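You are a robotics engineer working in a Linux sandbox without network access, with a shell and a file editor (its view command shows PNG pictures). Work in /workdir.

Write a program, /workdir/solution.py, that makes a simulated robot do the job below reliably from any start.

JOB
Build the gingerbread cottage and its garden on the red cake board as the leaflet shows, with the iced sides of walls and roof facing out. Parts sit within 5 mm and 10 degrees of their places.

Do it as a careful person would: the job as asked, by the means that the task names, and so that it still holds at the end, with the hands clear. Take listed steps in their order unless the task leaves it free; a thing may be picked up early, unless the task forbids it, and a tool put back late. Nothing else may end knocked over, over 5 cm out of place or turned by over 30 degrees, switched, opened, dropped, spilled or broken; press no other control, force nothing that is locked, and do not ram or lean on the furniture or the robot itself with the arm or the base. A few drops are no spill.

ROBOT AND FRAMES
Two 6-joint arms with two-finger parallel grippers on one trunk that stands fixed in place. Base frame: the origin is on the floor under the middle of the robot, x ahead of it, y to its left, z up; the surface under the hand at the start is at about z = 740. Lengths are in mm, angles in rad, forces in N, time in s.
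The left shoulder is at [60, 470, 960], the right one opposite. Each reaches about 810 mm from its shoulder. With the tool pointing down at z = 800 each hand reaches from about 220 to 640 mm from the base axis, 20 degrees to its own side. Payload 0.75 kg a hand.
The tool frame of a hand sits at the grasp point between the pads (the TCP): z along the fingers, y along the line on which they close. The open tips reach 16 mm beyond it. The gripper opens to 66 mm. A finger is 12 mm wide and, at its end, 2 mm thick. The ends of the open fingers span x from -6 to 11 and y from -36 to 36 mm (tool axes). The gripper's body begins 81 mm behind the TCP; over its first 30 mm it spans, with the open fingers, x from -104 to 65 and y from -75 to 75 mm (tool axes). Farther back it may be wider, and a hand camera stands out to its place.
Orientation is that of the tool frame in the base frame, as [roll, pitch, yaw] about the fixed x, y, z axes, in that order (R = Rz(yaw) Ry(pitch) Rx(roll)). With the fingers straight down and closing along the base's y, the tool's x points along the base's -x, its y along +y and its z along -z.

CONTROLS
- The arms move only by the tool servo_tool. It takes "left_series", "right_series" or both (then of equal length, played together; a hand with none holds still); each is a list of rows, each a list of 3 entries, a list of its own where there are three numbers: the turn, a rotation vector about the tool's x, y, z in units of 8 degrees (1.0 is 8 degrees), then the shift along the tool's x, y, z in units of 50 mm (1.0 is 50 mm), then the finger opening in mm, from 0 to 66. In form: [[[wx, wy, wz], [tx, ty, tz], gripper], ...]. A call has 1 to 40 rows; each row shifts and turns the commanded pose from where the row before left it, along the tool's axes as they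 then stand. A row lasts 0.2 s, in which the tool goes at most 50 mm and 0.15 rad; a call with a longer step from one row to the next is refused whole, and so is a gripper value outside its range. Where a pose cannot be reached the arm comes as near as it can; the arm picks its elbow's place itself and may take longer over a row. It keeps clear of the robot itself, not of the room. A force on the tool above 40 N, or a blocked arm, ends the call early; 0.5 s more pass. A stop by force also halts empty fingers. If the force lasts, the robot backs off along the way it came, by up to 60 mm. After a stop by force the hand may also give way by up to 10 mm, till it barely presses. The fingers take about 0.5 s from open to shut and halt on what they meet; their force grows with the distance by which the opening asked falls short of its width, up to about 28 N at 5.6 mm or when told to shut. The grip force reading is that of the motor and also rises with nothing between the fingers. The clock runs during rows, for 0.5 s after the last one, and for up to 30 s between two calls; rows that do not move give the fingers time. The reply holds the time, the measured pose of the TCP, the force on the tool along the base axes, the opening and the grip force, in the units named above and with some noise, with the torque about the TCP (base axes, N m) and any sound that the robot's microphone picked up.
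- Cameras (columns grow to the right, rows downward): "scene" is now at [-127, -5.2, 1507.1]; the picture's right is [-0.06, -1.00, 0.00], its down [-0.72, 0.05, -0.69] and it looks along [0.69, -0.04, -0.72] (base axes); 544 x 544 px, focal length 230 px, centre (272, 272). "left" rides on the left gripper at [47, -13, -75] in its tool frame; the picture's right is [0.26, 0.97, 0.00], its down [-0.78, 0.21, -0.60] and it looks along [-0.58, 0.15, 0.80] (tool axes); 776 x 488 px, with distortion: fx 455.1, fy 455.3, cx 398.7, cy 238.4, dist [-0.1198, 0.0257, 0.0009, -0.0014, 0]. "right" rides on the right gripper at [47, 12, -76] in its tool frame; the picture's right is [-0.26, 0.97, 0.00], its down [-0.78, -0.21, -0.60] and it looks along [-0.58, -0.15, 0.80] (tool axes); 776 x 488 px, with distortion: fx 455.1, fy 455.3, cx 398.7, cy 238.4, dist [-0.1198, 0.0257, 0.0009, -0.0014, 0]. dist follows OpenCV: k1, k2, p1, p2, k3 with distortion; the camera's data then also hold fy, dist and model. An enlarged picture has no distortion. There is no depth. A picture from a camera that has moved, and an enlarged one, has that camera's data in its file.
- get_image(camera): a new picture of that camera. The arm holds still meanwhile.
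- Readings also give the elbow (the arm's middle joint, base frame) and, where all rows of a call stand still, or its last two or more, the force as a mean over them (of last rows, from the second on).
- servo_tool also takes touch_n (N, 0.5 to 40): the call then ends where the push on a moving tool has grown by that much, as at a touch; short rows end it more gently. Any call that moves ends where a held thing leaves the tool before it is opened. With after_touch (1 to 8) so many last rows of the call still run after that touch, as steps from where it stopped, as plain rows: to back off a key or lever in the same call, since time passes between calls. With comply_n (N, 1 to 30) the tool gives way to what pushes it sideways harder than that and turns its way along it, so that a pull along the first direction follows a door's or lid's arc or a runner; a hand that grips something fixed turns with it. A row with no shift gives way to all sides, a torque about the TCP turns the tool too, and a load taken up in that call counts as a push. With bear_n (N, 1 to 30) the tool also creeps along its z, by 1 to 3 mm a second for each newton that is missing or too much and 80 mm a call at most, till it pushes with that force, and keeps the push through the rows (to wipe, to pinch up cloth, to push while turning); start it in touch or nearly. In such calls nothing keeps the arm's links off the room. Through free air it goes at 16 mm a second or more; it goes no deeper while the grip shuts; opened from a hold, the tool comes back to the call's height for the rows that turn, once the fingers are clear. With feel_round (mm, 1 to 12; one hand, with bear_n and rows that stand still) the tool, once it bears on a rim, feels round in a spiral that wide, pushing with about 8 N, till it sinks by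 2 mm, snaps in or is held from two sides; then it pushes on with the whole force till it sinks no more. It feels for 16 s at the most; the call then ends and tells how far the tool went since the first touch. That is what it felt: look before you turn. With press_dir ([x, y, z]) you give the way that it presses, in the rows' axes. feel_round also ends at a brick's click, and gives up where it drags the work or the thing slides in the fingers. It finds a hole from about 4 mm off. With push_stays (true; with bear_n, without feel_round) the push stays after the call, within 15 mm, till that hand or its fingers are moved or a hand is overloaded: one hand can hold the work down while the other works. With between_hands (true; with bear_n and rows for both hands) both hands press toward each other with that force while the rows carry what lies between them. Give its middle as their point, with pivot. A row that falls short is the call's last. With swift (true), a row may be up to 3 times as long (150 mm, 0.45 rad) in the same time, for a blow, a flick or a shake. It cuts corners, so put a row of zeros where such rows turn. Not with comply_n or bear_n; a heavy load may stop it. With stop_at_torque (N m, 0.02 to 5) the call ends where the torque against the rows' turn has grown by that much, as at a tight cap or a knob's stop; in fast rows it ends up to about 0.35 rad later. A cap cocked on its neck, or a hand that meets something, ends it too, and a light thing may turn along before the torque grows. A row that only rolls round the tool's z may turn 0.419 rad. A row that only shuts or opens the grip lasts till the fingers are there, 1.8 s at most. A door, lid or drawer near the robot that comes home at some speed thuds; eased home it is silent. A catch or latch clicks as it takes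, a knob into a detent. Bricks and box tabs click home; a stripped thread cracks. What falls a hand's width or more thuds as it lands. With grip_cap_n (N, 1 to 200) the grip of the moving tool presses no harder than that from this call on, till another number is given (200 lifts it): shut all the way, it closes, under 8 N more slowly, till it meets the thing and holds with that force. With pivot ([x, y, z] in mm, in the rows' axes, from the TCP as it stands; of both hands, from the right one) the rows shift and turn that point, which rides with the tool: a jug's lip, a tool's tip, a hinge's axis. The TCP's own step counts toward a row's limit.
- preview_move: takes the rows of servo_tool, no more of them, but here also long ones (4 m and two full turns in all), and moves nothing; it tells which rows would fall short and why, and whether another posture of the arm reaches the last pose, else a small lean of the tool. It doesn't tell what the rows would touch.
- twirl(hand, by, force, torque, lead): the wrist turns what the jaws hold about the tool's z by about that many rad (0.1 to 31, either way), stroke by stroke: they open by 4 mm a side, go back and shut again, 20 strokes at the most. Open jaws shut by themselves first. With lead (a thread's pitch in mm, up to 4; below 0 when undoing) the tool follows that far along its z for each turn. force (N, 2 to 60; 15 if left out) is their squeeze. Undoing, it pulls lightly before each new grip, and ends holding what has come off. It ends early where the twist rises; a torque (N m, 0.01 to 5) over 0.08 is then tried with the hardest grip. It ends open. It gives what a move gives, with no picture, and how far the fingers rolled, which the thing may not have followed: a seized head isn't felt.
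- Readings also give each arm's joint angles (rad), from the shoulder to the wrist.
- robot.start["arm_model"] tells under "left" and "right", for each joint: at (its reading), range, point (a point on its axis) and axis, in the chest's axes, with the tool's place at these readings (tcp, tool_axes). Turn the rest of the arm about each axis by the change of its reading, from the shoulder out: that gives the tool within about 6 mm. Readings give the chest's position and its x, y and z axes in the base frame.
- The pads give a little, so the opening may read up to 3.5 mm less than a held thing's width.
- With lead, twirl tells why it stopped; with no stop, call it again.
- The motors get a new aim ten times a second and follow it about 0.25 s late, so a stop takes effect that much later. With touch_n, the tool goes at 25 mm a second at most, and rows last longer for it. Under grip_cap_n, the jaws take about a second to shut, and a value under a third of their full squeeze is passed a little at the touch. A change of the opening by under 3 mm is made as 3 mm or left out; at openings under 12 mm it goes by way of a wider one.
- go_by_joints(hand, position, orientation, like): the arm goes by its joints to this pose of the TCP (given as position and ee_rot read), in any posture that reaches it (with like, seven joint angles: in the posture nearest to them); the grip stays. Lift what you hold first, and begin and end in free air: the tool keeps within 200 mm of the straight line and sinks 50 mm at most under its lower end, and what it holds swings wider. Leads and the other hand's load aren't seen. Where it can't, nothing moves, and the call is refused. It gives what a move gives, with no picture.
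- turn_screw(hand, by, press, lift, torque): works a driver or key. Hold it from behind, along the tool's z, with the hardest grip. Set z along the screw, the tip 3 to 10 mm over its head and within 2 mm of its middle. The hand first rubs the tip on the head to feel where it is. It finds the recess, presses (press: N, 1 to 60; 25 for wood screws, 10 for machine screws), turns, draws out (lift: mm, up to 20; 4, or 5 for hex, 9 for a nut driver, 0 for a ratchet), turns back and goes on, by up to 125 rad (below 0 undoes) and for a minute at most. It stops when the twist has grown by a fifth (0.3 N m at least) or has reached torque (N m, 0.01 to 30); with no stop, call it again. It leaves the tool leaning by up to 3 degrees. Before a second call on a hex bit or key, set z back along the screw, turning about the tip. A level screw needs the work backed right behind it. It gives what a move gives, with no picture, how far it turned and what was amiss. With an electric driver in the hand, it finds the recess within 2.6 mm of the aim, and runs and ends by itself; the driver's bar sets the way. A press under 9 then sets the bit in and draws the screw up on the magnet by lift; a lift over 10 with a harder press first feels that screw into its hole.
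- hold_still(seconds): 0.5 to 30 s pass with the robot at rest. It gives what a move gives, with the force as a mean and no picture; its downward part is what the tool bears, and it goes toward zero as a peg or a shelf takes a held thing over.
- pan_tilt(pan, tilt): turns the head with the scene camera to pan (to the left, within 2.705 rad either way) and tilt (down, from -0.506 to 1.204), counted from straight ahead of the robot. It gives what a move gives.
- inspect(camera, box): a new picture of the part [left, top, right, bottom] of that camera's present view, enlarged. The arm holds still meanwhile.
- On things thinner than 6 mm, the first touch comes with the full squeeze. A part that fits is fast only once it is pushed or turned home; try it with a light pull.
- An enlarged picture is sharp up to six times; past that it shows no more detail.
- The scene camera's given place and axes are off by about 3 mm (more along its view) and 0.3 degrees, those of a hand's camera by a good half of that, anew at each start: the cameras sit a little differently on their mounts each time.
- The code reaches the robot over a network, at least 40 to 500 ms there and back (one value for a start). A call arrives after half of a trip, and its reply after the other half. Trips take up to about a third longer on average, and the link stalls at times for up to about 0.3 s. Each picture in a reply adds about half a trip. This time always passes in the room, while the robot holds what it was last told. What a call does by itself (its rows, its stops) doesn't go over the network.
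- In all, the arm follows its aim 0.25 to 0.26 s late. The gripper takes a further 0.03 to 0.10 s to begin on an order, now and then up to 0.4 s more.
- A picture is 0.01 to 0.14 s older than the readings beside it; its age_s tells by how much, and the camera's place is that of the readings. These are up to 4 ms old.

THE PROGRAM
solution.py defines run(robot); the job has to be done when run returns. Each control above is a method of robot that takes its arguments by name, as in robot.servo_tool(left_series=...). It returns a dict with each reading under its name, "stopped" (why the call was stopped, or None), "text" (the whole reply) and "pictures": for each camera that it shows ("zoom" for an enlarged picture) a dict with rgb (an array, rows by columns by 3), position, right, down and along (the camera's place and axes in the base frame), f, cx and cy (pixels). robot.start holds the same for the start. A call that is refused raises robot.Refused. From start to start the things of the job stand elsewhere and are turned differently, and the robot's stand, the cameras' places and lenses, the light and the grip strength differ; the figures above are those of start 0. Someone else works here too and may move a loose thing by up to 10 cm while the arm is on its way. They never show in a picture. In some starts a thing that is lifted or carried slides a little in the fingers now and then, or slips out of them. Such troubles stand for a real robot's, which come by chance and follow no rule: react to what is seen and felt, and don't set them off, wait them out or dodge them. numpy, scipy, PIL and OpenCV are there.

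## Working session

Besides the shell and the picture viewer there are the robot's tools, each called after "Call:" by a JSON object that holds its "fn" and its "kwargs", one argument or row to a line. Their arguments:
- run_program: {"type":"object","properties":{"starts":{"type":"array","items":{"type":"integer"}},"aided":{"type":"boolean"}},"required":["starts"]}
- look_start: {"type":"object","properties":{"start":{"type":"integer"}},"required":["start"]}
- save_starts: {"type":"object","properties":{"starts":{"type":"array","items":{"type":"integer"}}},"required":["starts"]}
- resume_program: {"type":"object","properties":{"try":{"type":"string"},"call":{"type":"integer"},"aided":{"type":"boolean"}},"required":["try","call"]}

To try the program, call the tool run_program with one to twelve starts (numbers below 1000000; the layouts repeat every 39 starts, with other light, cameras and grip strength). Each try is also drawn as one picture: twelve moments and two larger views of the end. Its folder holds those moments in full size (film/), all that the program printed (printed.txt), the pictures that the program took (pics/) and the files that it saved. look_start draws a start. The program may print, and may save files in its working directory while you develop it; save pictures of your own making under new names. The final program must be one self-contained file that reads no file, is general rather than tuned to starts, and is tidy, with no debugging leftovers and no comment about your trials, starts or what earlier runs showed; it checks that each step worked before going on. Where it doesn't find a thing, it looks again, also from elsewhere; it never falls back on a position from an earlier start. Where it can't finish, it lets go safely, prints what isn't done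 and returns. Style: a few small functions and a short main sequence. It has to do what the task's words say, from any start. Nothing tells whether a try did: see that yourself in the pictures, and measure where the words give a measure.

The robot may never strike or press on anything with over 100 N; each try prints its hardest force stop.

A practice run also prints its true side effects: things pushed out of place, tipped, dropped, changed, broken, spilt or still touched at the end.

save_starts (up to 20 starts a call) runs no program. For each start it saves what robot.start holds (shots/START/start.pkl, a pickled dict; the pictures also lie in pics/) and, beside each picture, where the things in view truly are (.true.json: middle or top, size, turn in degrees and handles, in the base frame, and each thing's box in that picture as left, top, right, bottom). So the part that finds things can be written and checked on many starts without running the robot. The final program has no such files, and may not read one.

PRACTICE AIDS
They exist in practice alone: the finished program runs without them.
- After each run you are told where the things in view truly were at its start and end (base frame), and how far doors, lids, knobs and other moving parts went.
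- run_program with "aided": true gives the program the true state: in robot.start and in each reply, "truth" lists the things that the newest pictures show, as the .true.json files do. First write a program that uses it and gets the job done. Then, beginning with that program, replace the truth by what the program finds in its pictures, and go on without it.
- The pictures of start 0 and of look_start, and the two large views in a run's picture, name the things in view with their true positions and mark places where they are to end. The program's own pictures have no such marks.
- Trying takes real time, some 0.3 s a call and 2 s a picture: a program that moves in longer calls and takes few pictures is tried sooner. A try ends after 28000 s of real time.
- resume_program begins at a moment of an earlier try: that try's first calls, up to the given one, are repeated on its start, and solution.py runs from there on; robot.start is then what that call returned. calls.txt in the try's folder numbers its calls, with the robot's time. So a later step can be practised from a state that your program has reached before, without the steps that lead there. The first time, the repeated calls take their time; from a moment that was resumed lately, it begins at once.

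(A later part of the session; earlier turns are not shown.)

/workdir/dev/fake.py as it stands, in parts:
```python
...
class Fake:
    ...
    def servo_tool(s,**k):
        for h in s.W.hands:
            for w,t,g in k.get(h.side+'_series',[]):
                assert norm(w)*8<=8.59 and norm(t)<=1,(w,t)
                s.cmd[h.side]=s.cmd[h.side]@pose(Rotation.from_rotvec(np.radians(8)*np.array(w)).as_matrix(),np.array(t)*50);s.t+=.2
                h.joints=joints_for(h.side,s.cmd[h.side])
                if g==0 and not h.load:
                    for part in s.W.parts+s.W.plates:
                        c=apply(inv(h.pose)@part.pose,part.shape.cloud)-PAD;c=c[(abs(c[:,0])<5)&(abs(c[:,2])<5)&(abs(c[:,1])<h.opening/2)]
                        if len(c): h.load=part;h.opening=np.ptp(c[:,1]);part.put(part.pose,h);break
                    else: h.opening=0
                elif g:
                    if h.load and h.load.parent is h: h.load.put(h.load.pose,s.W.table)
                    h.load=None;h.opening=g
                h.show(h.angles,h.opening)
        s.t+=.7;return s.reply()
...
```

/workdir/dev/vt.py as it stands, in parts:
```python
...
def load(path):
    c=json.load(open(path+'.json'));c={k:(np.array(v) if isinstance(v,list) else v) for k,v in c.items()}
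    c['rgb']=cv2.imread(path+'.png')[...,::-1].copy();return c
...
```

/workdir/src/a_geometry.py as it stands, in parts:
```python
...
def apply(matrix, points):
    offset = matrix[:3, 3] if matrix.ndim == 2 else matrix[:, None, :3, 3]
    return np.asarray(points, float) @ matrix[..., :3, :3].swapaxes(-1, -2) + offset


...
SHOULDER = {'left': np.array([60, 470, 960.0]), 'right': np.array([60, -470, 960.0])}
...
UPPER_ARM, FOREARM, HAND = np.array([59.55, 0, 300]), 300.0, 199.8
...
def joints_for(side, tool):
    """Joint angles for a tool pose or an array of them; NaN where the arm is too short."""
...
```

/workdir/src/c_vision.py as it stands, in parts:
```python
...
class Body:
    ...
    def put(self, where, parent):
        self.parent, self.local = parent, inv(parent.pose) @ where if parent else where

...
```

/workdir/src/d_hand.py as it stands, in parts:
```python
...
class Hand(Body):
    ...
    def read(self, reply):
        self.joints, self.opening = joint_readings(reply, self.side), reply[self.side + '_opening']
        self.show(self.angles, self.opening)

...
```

```bash
cd /workdir; python - <<'E'
s=open('dev/fake.py').read()
s=s.replace("h.joints=joints_for(h.side,s.cmd[h.side])\n","q=joints_for(h.side,s.cmd[h.side]);rr=norm((apply(s.cmd[h.side],-HAND*Z)-SHOULDER[h.side])[:2]);b=np.array([4.2,max(0.026*rr,8),5.8,2,1,5])/1000;h.joints=h.joints.clip(q-b,q+b)\n")
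s=s.replace("if h.load and h.load.parent is h: h.load.put(h.load.pose,s.W.table)","if h.load and h.load.parent is h: h.load.put(h.load.pose,s.W.table if h.load in s.W.plates else s.W.board)")
s=s.replace("for part in s.W.parts+s.W.plates:","for part in s.W.parts+s.W.plates:\n                        if part.shape.radius>150 and h.opening<30: continue").replace("(abs(c[:,1])<h.opening/2)]","(abs(c[:,1])<h.opening/2-5*(part in s.W.plates))]")
open('dev/fake.py','w').write(s)
E
timeout 570 python dev/fake.py 0; grep -E "=====|plan|identify|SETBACK|!!|plate |Error|File|END" tmp/fake/dev.log | cut -c1-130 | head -100 | tail -n +10
```

```text
The board would not slide to its place.
The rack would not slide to its place.
Trying again: no way to bring the window gable to its place.
Trying again: no way to bring the window gable to its place.
Trying again: no way to bring the window gable to its place.
Trying again: no way to bring the window gable to its place.
Trying again: no way to bring the window gable to its place.
Trying again: no way to bring the window gable to its place.
Trying again: no way to bring the window gable to its place.
Trying again: no way to bring the window gable to its place.
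Trying again: no way to bring the window gable to its place.
Trying again: no way to bring the window gable to its place.
Trying again: no way to bring the window gable to its place.
Trying again: no way to bring the window gable to its place.
Trying again: no way to bring the window gable to its place.
Trying again: no way to bring the window gable to its place.
Trying again: no way to bring the window gable to its place.
Trying again: no way to bring the window gable to its place.
Trying again: no way to bring the window gable to its place.
Trying again: no way to bring the window gable to its place.
Trying again: no way to bring the window gable to its place.
Trying again: no way to bring the window gable to its place.
Trying again: no way to bring the window gable to its place.
Trying again: no way to bring the window gable to its place.
Trying again: no way to bring the window gable to its place.
Trying again: no way to bring the window gable to its place.
Trying again: no way to bring the window gable to its place.
Stopped: the window gable could not be set in its place.
[71 104s] SETBACK drag the fingers missed the board
[73 112s] plate board at [585. -85.] off home [-0. -0.  0.  0.  0. -0.]
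[86 132s] SETBACK drag the fingers missed the board
[88 139s] plate board at [585. -85.] off home [-0. -0. -0.  0.  0. -0.]
[101 159s] SETBACK drag the fingers missed the board
[103 166s] plate board at [585. -85.] off home [-0. -0. -0.  0.  0. -0.]
[116 186s] SETBACK drag the fingers missed the board
[118 193s] plate board at [585. -85.] off home [-0. -0. -0.  0.  0. -0.]
[131 213s] SETBACK drag the fingers missed the board
[133 220s] plate board at [585. -85.] off home [-0. -0. -0.  0.  0.  0.]
[146 240s] SETBACK drag the fingers missed the board
[148 248s] plate board at [585. -85.] off home [-0. -0. -0.  0.  0.  0.]
[149 248s] plan side wall right cost 4.5 pad [54.1  0.  44.3] w 6.0   cpu 1.0
[164 265s] plan side wall right cost 0.0 pad [54.1 -0.  44.3] w 6.0   cpu 0.0
[189 292s] ===== 0 side wall 44s [ 0. -0. -1.  0.  0. -0.]
[190 292s] plan side wall left cost 4.9 pad [-8.4  0.  46.3] w 6.0 -> pad [-56.1   0.   26.6]  cpu 1.1
[205 315s] plan side wall left cost 4.7 pad [-8.5 -0.1 46.3] w 6.0 -> pad [-56.1   0.   26.6]  cpu 0.5
[226 344s] plan side wall right cost 0.1 pad [-56.1   0.   26.6] w 6.0   cpu 0.0
[254 383s] ===== 1 side wall 91s [-0.1 -0.1 -1.  -0.  -0.2  0.2]
[269 404s] SETBACK drag the fingers missed the rack
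[271 408s] plate rack at [573.9 212.1] off home [ 0.  0.  0. -0.  0.  0.]
[284 425s] SETBACK drag the fingers missed the rack
[286 429s] plate rack at [573.9 212.1] off home [ 0.  0.  0. -0.  0.  0.]
[299 446s] SETBACK drag the fingers missed the rack
[301 451s] plate rack at [573.9 212.1] off home [0. 0. 0. 0. 0. 0.]
[314 467s] SETBACK drag the fingers missed the rack
[316 472s] plate rack at [573.9 212.1] off home [0. 0. 0. 0. 0. 0.]
[329 489s] SETBACK drag the fingers missed the rack
[331 493s] plate rack at [573.9 212.1] off home [0. 0. 0. 0. 0. 0.]
[344 510s] SETBACK drag the fingers missed the rack
[346 514s] plate rack at [573.9 212.1] off home [0. 0. 0. 0. 0. 0.]
[347 514s] plan door gable left cost 5.9 pad [-49.1   0.   50.6] w 6.0 -> pad [10.4  0.  82.3]  cpu 0.4
[362 531s] plan door gable left cost 3.8 pad [-49.1   0.   50.5] w 6.0 -> pad [10.4  0.  82.3]  cpu 0.3
[383 553s] plan door gable right cost 0.2 pad [10.4  0.  82.2] w 6.0   cpu 0.0
[420 582s] ===== 2 door gable 68s [-0.  0. -2. -0. -0.  0.]
[421 582s] SETBACK no way to bring the window gable to its place
[422 582s] SETBACK no way to bring the window gable to its place
[423 582s] SETBACK no way to bring the window gable to its place
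[424 582s] SETBACK no way to bring the window gable to its place
[425 582s] SETBACK no way to bring the window gable to its place
[426 582s] SETBACK no way to bring the window gable to its place
[427 582s] SETBACK no way to bring the window gable to its place
[428 582s] SETBACK no way to bring the window gable to its place
[429 582s] SETBACK no way to bring the window gable to its place
[430 582s] SETBACK no way to bring the window gable to its place
[431 582s] SETBACK no way to bring the window gable to its place
[432 582s] SETBACK no way to bring the window gable to its place
[433 582s] SETBACK no way to bring the window gable to its place
[434 582s] SETBACK no way to bring the window gable to its place
[435 582s] SETBACK no way to bring the window gable to its place
[436 582s] SETBACK no way to bring the window gable to its place
[437 582s] SETBACK no way to bring the window gable to its place
[438 582s] SETBACK no way to bring the window gable to its place
[439 582s] SETBACK no way to bring the window gable to its place
[440 582s] SETBACK no way to bring the window gable to its place
[441 582s] SETBACK no way to bring the window gable to its place
[442 582s] SETBACK no way to bring the window gable to its place
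[443 582s] SETBACK no way to bring the window gable to its place
[444 582s] SETBACK no way to bring the window gable to its place
[445 582s] SETBACK no way to bring the window gable to its place
[447 591s] END cpu 83.253942106
```

```bash
cd /workdir && ls && wc -l src/*.py dev/*.py && cat src/a_geometry.py src/b_shapes.py
```

```text
dev
pics
runs
shots
solution.py
src
start0
tmp
   123 src/a_geometry.py
   292 src/b_shapes.py
   396 src/c_vision.py
   157 src/d_hand.py
   249 src/e_plan.py
   306 src/f_bench.py
   227 src/g_skills.py
   104 dev/ba.py
    59 dev/ba2.py
    45 dev/base.py
    18 dev/bench.py
     8 dev/build.py
    24 dev/e1.py
    32 dev/e2.py
    34 dev/e3.py
    24 dev/e4.py
    51 dev/e5.py
    40 dev/fake.py
    98 dev/hooks.py
    22 dev/idt.py
    17 dev/k2.py
    34 dev/kin.py
    23 dev/layouts.py
    25 dev/lib.py
     5 dev/mont.py
     9 dev/montage.py
    36 dev/pt.py
     8 dev/pt2.py
    34 dev/rec.py
    17 dev/state.py
    31 dev/vt.py
    28 dev/x1.py
    10 dev/x2.py
  2586 total
"""Builds the gingerbread cottage and its garden on the cake board.

The program keeps a model of every thing on the table and fits it to the camera pictures.
Each part is picked, passed between the hands where needed, steered over its place by sight,
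eased in and checked. Lengths are in mm, poses are 4 x 4 matrices.
"""
import itertools
from collections import namedtuple
from contextlib import suppress
from functools import cached_property

import cv2
import numpy as np
from numpy.linalg import inv, norm
from scipy.spatial import cKDTree
from scipy.spatial.transform import Rotation

TABLE = 740.0
PLATE = 12.0
SLOPE = 40.0
X, Y, Z = np.eye(3)
RANDOM = np.random.default_rng(1)


class Setback(Exception):
    """A step didn't work, so it has to be looked at and tried again."""


# ---------------------------------------------------------------- poses

def pose(rotation=np.eye(3), position=(0, 0, 0)):
    matrix = np.zeros(np.shape(rotation)[:-2] + (4, 4))
    matrix[..., :3, :3], matrix[..., :3, 3], matrix[..., 3, 3] = rotation, position, 1
    return matrix


def shift(x=0.0, y=0.0, z=0.0):
    return pose(position=(x, y, z))


def turn(axis, degrees):
    return pose(Rotation.from_rotvec(np.multiply.outer(np.radians(degrees), axis)).as_matrix())


def apply(matrix, points):
    offset = matrix[:3, 3] if matrix.ndim == 2 else matrix[:, None, :3, 3]
    return np.asarray(points, float) @ matrix[..., :3, :3].swapaxes(-1, -2) + offset


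def unit(vectors):
    return vectors / (norm(vectors, axis=-1, keepdims=True) + 1e-12)


def rotation_vector(matrix):
    return Rotation.from_matrix(matrix[..., :3, :3]).as_rotvec()


def gap(a, b):
    """Distance in mm and angle in degrees between two poses."""
    cosine = ((a * b)[..., :3, :3].sum((-1, -2)) - 1) / 2
    return norm((a - b)[..., :3, 3], axis=-1), np.degrees(np.arccos(cosine.clip(-1, 1)))


def frame(z, x, position=(0, 0, 0)):
    """The pose with this z axis whose x axis is nearest to x."""
    z = unit(np.asarray(z, float))
    x = unit(x - z * (z * x).sum(-1, keepdims=True))
    return pose(np.stack([x, np.cross(z, x), z], -1), position)


def straight(a, b, count):
    """Poses along the straight way from a to b."""
    step, shares = inv(a) @ b, np.linspace(0, 1, count)[:, None]
    return a @ pose(Rotation.from_rotvec(shares * rotation_vector(step)).as_matrix(), shares * step[:3, 3])


def thinned(points, spacing):
    """One of the points from each cell of a grid."""
    return points[np.unique(np.round(points / spacing), axis=0, return_index=True)[1]]


# ---------------------------------------------------------------- arm kinematics

SHOULDER = {'left': np.array([60, 470, 960.0]), 'right': np.array([60, -470, 960.0])}
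MIRROR = {'left': np.array([-1, 1, 1, -1, 1, -1]), 'right': np.ones(6)}
UPPER_ARM, FOREARM, HAND = np.array([59.55, 0, 300]), 300.0, 199.8


def spin(axis, angle):
    """Rotation matrices about axis number 0, 1 or 2."""
    i, j = (axis + 1) % 3, (axis + 2) % 3
    matrix = np.zeros(np.shape(angle) + (3, 3))
    matrix[..., axis, axis] = 1
    matrix[..., i, i] = matrix[..., j, j] = np.cos(angle)
    matrix[..., j, i], matrix[..., i, j] = np.sin(angle), -np.sin(angle)
    return matrix


def links(side, joints):
    """Poses of the upper arm, the forearm and the tool."""
    q = (joints * MIRROR[side]).T
    upper = pose(spin(2, q[0]) @ spin(1, q[1]), SHOULDER[side])
    fore = upper @ pose(spin(1, q[2]) @ spin(2, q[3]), UPPER_ARM)
    return upper, fore, fore @ pose(spin(1, q[4]) @ spin(2, q[5]), FOREARM * Z) @ shift(z=HAND)


def tool_pose(side, joints):
    return links(side, joints)[2]


def joints_for(side, tool):
    """Joint angles for a tool pose or an array of them; NaN where the arm is too short."""
    wrist = tool[..., :3, 3] - HAND * tool[..., :3, 2] - SHOULDER[side]
    upper, crook = norm(UPPER_ARM), np.arctan2(UPPER_ARM[0], UPPER_ARM[2])
    cosine = ((wrist ** 2).sum(-1) - upper ** 2 - FOREARM ** 2) / (2 * upper * FOREARM)
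    bend = np.arccos(np.where(abs(cosine) <= 1, cosine, np.nan))
    waist = np.arctan2(wrist[..., 1], wrist[..., 0])
    lean = (np.arctan2(norm(wrist[..., :2], axis=-1), wrist[..., 2]) - crook
            - np.arctan2(FOREARM * np.sin(bend), upper + FOREARM * np.cos(bend)))
    rest = (spin(2, waist) @ spin(1, lean + bend + crook)).swapaxes(-1, -2) @ tool[..., :3, :3]
    hand = [np.arctan2(rest[..., 1, 2], rest[..., 0, 2]), np.arccos(rest[..., 2, 2].clip(-1, 1)),
            np.arctan2(rest[..., 2, 1], -rest[..., 2, 0])]
    return np.stack([waist, lean, bend + crook] + hand, -1) * MIRROR[side]


# ---------------------------------------------------------------- shapes

WHITE, SHADED, RED, CHERRY = (230, 222, 208), (175, 168, 156), (172, 52, 46), (150, 30, 25)
GINGER, GREEN, WOOD, DARK = (185, 108, 54), (55, 135, 58), (188, 142, 90), (48, 45, 45)
PINK, PURPLE, YELLOW = (230, 102, 133), (117, 68, 141), (216, 170, 42)
UPRIGHT = turn(X, 90)


class Shape:
    """A solid given as faces: (loops of corners, colour), the outer loop counter-clockwise."""

    def __init__(self, faces, grain=3):
        self.faces, self.grain = faces, grain
        loops = [(k, loop) for k, (face, _) in enumerate(faces) for loop in face]
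        self.face = np.concatenate([[k] * len(loop) for k, loop in loops])
        self.edges = np.concatenate([np.stack([loop, np.roll(loop, -1, 0)], 1) for _, loop in loops])
        spans = np.array([np.cross(face[0], np.roll(face[0], -1, 0)).sum(0) for face, _ in faces])
        self.normals, self.areas = unit(spans), norm(spans, axis=1) / 2
        self.anchors = np.array([face[0].mean(0) for face, _ in faces])
        self.colours = np.array([colour for _, colour in faces], np.float32)
        low, high = self.edges.min((0, 1)), self.edges.max((0, 1))
        self.middle, self.radius, self.colour = (low + high) / 2, norm(high - low) / 2, faces[0][1]

    def grid(self, face, spacing, inset):
        """Points on a face that lie this far within its edges."""
        loops = self.faces[face][0]
        plane = frame(self.normals[face], loops[0][1] - loops[0][0], loops[0][0])
        spots, within = insets([apply(inv(plane), loop)[:, :2] for loop in loops], spacing)
        return apply(plane, level(spots[within > inset], 0))

    @cached_property
    def cloud(self):
        """Points all over the surface, its edges included."""
        return thinned(np.vstack([self.grid(k, self.grain, -0.7) for k in range(len(self.faces))]), 0.7 * self.grain)

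    @cached_property
    def skin(self):
        """Points spread evenly over the surface, and the face that each lies on."""
        grids = [self.grid(k, (self.areas.sum() / 8000) ** 0.5, 0.1) for k in range(len(self.faces))]
        face = np.repeat(range(len(grids)), [len(grid) for grid in grids])
        areas = np.cumsum(self.areas[face] / np.bincount(face)[face])
        picks = np.searchsorted(areas, np.linspace(0.001, 0.999, 600) * areas[-1])
        return np.vstack(grids)[picks], face[picks]

    @cached_property
    def heart(self):
        """The middle of what has the main colour."""
        points, face = self.skin
        return points[(self.colours[face] == self.colour).all(1)].mean(0)


def insets(loops, spacing):
    """A grid over a flat face with holes, and how far within its edges each spot lies."""
    ranges = [np.linspace(a, b, int((b - a) / spacing) + 2) for a, b in zip(loops[0].min(0), loops[0].max(0))]
    spots = list(itertools.product(*ranges))
    outer, *holes = [[cv2.pointPolygonTest(loop, spot, True) for spot in spots] for loop in map(np.float32, loops)]
    return np.array(spots), np.min([outer, *-np.array(holes)], 0)


def moved(matrix, faces):
    return [([apply(matrix, loop) for loop in loops], colour) for loops, colour in faces]


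def level(outline, z):
    return np.column_stack([outline, np.full(len(outline), z)]).astype(float)


def rectangle(x0, x1, y0, y1):
    return np.array([(x0, y0), (x1, y0), (x1, y1), (x0, y1)], float)


def arc(x, y, radius, start=0, end=360, steps=16):
    angles = np.radians(np.linspace(start, end, steps + 1))
    return np.column_stack([x + radius * np.cos(angles), y + radius * np.sin(angles)])


def mirrored(half):
    """A whole outline from its right half, listed upward."""
    return np.array(list(half) + [(-x, y) for x, y in half[::-1] if x], float)


def sleeve(rings, colour):
    return [([np.array([a[i - 1], a[i], b[i], b[i - 1]])], colour)
            for a, b in zip(rings, rings[1:]) for i in range(len(a))]


def loft(rings, colour):
    return sleeve(rings, colour) + [([rings[0][::-1]], colour), ([rings[-1]], colour)]


def prism(outline, z0, z1, colour):
    return loft([level(outline, z0), level(outline, z1)], colour)


def box(x0, x1, y0, y1, z0, z1, colour):
    return prism(rectangle(x0, x1, y0, y1), z0, z1, colour)


def circles(profile):
    return [level(arc(0, 0, radius)[:-1], z) for radius, z in profile]


def collar(foot, top, mouth, bore, height, throat):
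    """A round socket."""
    return (sleeve(circles([(foot, 0), (top, height), (mouth, height)]), WHITE)
            + sleeve(circles([(mouth, height), (bore, throat), (bore, 0)]), SHADED))


def bars(length, span, height):
    """Two bevelled bars along x with a gap of span between them."""
    near, thick, bevel = span / 2, p('bar_w', 5), p('bar_b', 2)
    section = [(near, 0), (near + thick, 0), (near + thick, height - p('bar_r', 0.8)), (near + thick - p('bar_r', 0.8), height),
               (near + bevel, height), (near, height - p('bar_d', 3))]
    bar = moved(frame(X, Y), prism(section, -length / 2, length / 2, WHITE))
    bar[0] = (bar[0][0], SHADED)
    return bar + moved(turn(Z, 180), bar)


def socket(width, height, depth=6.0):
    """A frame of bars round a foot that is width along x and depth along y."""
    play, lap = p('play', 1.4), p('lap', 5)
    return (bars(width + play + lap, depth + play, height)
            + moved(turn(Z, 90), bars(depth + play + lap, width + play, height)))


def slab(length, width, radius, colour):
    x, y = length / 2 - radius, width / 2 - radius
    corners = [(x, y), (-x, y), (-x, -y), (x, -y)]
    outline = np.vstack([arc(*c, radius, 90 * k, 90 * k + 90, 3) for k, c in enumerate(corners)])
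    return prism(outline, -PLATE, 0, colour)


def cookie(outline, icing, colour=GINGER, holes=(), both_sides=False):
    """A flat part, x across, z up and iced on its -y side."""
    rings = [outline] + [hole[::-1] for hole in holes]
    faces = [([level(r, 3) for r in rings], colour), ([level(r, -3)[::-1] for r in rings], colour)]
    for ring in rings:
        faces += sleeve([level(ring, -3), level(ring, 3)], colour)
    for line in icing:
        line = np.array(line, float)
        beside = unit(np.gradient(line, axis=0)) @ [[0, -1], [1, 0]] * p('ice_w', 0.95)
        band = [([level(np.vstack([line + beside, (line - beside)[::-1]]), 3 + p('ice_h', 0.7))], WHITE)]
        faces += band + (moved(turn(Y, 180), band) if both_sides else [])
    return Shape(moved(UPRIGHT, faces))


def window(x, z, half):
    steps = (-half, 0, half)
    return ([[(x - half, z + d), (x + half, z + d)] for d in steps]
            + [[(x + d, z - half), (x + d, z + half)] for d in steps])


def slot(mouth, end):
    """The outline of a cross-lap slot at x = 45, from its inner to its outer lip."""
    half, lip = p('slot_w', 3.7), mouth + np.sign(end - mouth) * 2
    return [(43 - half, mouth), (45 - half, lip), (45 - half, end), (45 + half, end),
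            (45 + half, lip), (47 + half, mouth)]


PEAK = p('eave', 56) + 65 * np.tan(np.radians(SLOPE))


def wall_shape():
    outline = mirrored([(65, 0), (65, 66)] + slot(66, p('wslot', 32))[::-1])
    x, z, half = p('wwx', 19), p('wwz', 33), p('wwh', 11)
    return cookie(outline, window(x, z, half) + window(-x, z, half))


def gable_shape(with_door):
    a, b, top = p('tab0', 52.4), p('tab1', 36.4), p('tabh', 9.5)
    tab = np.array([(a, 0), (a, top - 2), (a - 2, top), (b + 2, top), (b, top - 2), (b, 0)])
    tab = apply(shift(0, PEAK) @ turn(Z, -SLOPE), level(tab, 0))[:, :2]
    doorway = [(0, p('dw3', 43)), (p('dw1', 9.2), p('dw2', 39.2)), (13, p('dw0', 30)), (13, 0)] if with_door else []
    outline = mirrored(doorway + slot(0, p('gslot', 34)) + [(65, 0), (65, p('eave', 56)), *tab, (0, PEAK)])
    z, r = p('rwz', 77), p('rwr', 10.7)
    icing = [arc(0, z, r), [(-r, z), (r, z)], [(0, z - r), (0, z + r)]]
    r = p('archr', 17)
    arch = [[(r, 2), *arc(0, p('archz', 30), r, 0, 180, 8), (-r, 2)]]
    return cookie(outline, icing + (arch if with_door else window(0, p('gwz', 33), p('gwh', 14))))


def roof_shape():
    x, z = p('notchx', 5.5), p('notchz', 87.2)
    outline = mirrored([(65, 0), (65, 92), (x, 92), (x, z)])
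    h = p('holew', 4.5)
    holes = [rectangle(x - h, x + h, p('hole0', 38.5), p('hole1', 56.8)) for x in (-45, 45)]
    icing = [arc(16 * k - 8 * (count - 1), p('scz', 12.5) + p('scd', 16) * row, p('scr', 7.8), 180, 360, 5)
             for row, count in enumerate((8, 7, 4, 3, 8)) for k in range(count)]
    return cookie(outline, icing, holes=holes)


def door_shape():
    outline = mirrored([(10.5, 0), (12, 1.5), (12, p('do0', 30)), (p('do1', 8.5), p('do2', 38.5)), (0, 42)])
    return cookie(outline, [arc(0, p('doz', 27.5), p('dor', 6))], CHERRY, both_sides=True)


def tree_shape():
    w = p('trw', 9.5)
    outline = mirrored([(w - 3, 0), (w, 3), (w, p('tr0', 16)), (23, p('tr0', 16)), (p('tr1', 11), p('tr2', 36)), (p('tr3', 17.3), p('tr2', 36)),
                        (p('tr4', 6.5), p('tr5', 54)), (p('tr6', 11.5), p('tr5', 54)), (0, 72)])
    icing = [[(-x, z + sag), (-x / 2, z), (x / 2, z), (x, z + sag)]
             for x, z, sag in ((15, p('ga0', 20.7), 3), (11, p('ga1', 39.7), 3), (p('ga3', 6), p('ga2', 57), 2))]
    return cookie(outline, icing, GREEN, both_sides=True)


def fence_shape():
    z = p('fe0', 28)
    outline = mirrored([(25, 0), (27, 2), (27, z), (18, 37), (9, z), (0, 37)])
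    icing = [[(-24, p('fe1', 20.5)), (24, p('fe1', 20.5))]] + [[(x, p('fe2', 13)), (x, p('fe3', 30.5))] for x in (-18, 0, 18)]
    return cookie(outline, icing, both_sides=True)


def chimney_shape():
    x, y, z, top = p('chx', 15), p('chy', 12), p('chz', 11.5), p('chtop', 32.5)
    section = mirrored([(x - z / np.tan(np.radians(SLOPE)), z), (x, 0), (x, top)])
    return Shape(moved(UPRIGHT, prism(section, -y, y, GINGER)) + box(-16, 16, -13, 13, top, 38, WHITE)
                 + box(-p('tox', 3), p('tox', 3), -p('toy', 4), p('toy', 4), p('toz', 0.5), z, GINGER))


def lollipop_shape():
    heights = np.array([-10.2, -9, -p('b2', 7.4), -p('b1', 5), -1.8, 1.8, p('b1', 5), p('b2', 7.4), 9, 10.2]) / 10.4
    rings = circles(np.column_stack([np.sqrt(1 - heights ** 2), heights]) * p('ballr', 10.4) + (0, p('ballz', 52.5)))
    ball = [(loops, WHITE if k // 16 in (2, 6) else PINK) for k, (loops, _) in enumerate(loft(rings, PINK))]
    return Shape(ball + loft(circles([(p('stick', 2.5), 0), (p('stick', 2.5), 43)]), WHITE))


def gumdrop_shape(colour):
    return Shape(loft(circles([(p('ua', 8.9), 0), (p('ub', 8.5), p('uc', 12)), (p('ud', 6.6), p('ue', 16.6)), (p('uf', 3.3), p('ug', 19.3)), (0.5, p('uh', 20))]), colour))


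ACROSS = turn(Z, -90)
HOUSE = shift(p('house', 45))
DOOR_PLACE = shift(p('doorx', -22), p('doory', -18.5))
TREE_PLACES = [shift(x, y) @ ACROSS for x, y in ((p('tx0', 88), p('ty', 110)), (p('tx1', 18), p('ty', 110)), (p('tx0', 88), -p('ty', 110)))]
LOLLIPOP_PLACES = [shift(p('lx', -46), y) for y in (p('ly', 95), -p('ly', 95))]
FENCE_PLACES = [shift(p('fx', -102), y) @ ACROSS for y in (p('fy', 98), -p('fy', 98))]
RING_PLACES = [shift(x, y) for x in (p('rx0', -62), p('rx1', -105)) for y in (p('ry', 30), -p('ry', 30))]
RACK_SLOTS = [shift(54 * k - 135, -20) @ ACROSS for k in range(6)]
RACK_DOOR, RACK_CHIMNEY = shift(-110, -20 + 110), shift(-35, -20 + 110) @ ACROSS
TRAY_TREES = [shift(p('ttx', 70), y) @ ACROSS for y in (75, 0, -75)]
TRAY_FENCES = [shift(p('ttx', 70) - 130, y) @ ACROSS for y in (50, -50)]
TRAY_CONES = [shift(p('tcx', 0), y) for y in (p('tcy', 50), p('tcy2', -30))]
TRAY_RINGS = [shift(p('trx', -125), y * p('try', 25) + p('try0', 0)) for y in (-3, -1, 1, 3)]


def spread(places, faces):
    return [face for place in places for face in moved(place, faces)]


def board_shape():
    rails = bars(p('rail_l', 74), 6 + p('play', 1.4), p('rail_h', 7)) + moved(turn(Z, 90), bars(p('stop_l', 13), p('stop_s', 131.4), p('stop_h', 7)))
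    return Shape(slab(p('bl', 250), p('bw', 280), 1.5, RED) + spread([HOUSE @ shift(y=45), HOUSE @ shift(y=-45)], rails)
                 + moved(DOOR_PLACE, socket(24, p('door_h', 12))) + spread(TREE_PLACES, socket(2 * p('trw', 9.5), p('tree_h', 12)))
                 + spread(FENCE_PLACES, socket(54, p('fence_h', 12)))
                 + spread(LOLLIPOP_PLACES, collar(p('c0', 9.7), p('c1', 7.8), p('c2', 3.3), p('c2', 3.3), p('c_h', 16), 15))
                 + spread(RING_PLACES, collar(p('r0', 13.5), p('r1', 13), p('r2', 10.3), p('r3', 10), p('r_h', 6), 2)))


def rack_shape():
    holders = [face for place, height in zip(RACK_SLOTS, (p('h0', 12), p('h0', 12), p('h1', 22), p('h1', 22), p('h2', 14), p('h2', 14)))
               for face in moved(place, socket(130, height))]
    return Shape(moved(shift(p('rox', 0), p('roy', 0)), slab(p('rl', 318), p('rw', 228), 10, WHITE)) + holders + moved(RACK_DOOR, socket(24, p('h3', 12)))
                 + moved(RACK_CHIMNEY, socket(30, p('h4', 5), 24)))


def tray_shape():
    return Shape(moved(shift(0, p('toy0', 0)), slab(p('tl', 290), p('tw', 225), 10, WHITE)) + spread(TRAY_TREES, socket(2 * p('trw', 9.5), p('h5', 12)))
                 + spread(TRAY_FENCES, socket(54, p('h6', 12)))
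                 + spread(TRAY_CONES, collar(p('tc0', 8), p('tc1', 6.5), 3.3, 3.3, p('tc_h', 16), 15))
                 + spread(TRAY_RINGS, collar(p('tr_0', 12.5), p('tr_0', 12.5), p('tr_1', 10), p('tr_1', 10), p('tr_h', 3), 2)))


def leaflet_shape():
    return Shape(moved(shift(190, 0, -PLATE) @ turn(Y, 20), box(0, 4, -215, 215, 0, 297, WHITE)), grain=8)


def finger_shapes(sign):
    """The wedge and the root of the finger on the tool's +y or -y side, with its pad at y = 0."""
    wedge = loft([level(rectangle(-20.5, 17.7, 5.3, 22.9), -32.2), level(rectangle(-1.9, 7.9, -0.1, 1.7), 16)], DARK)
    outline = mirrored([(18, -70), (28, -53), (27.5, -46.3), (24.7, -42), (17, -32.2)])
    root = moved(UPRIGHT, prism(outline, -26, -6.8, DARK))
    return [Shape([([face[::sign] * (1, sign, 1)], DARK) for (face,), _ in faces]) for faces in (wedge, root)]


def palm_shape(side):
    """The gripper's rail, motor, cameras and wrist."""
    lens = -13 if side == 'left' else 13
    return Shape(box(-20, 20, -75, 75, -95, -70, DARK) + box(-34, 32, -35, 35, -94, -80, DARK)
                 + box(-38, 15, -17, 17, -165, -93, DARK) + box(-114, -38, -22, 22, -134, -92, DARK)
                 + box(30, 64, lens - 9, lens + 9, -91, -77, DARK) + box(-22, 22, -28, 28, -220, -135, DARK), grain=6)
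```

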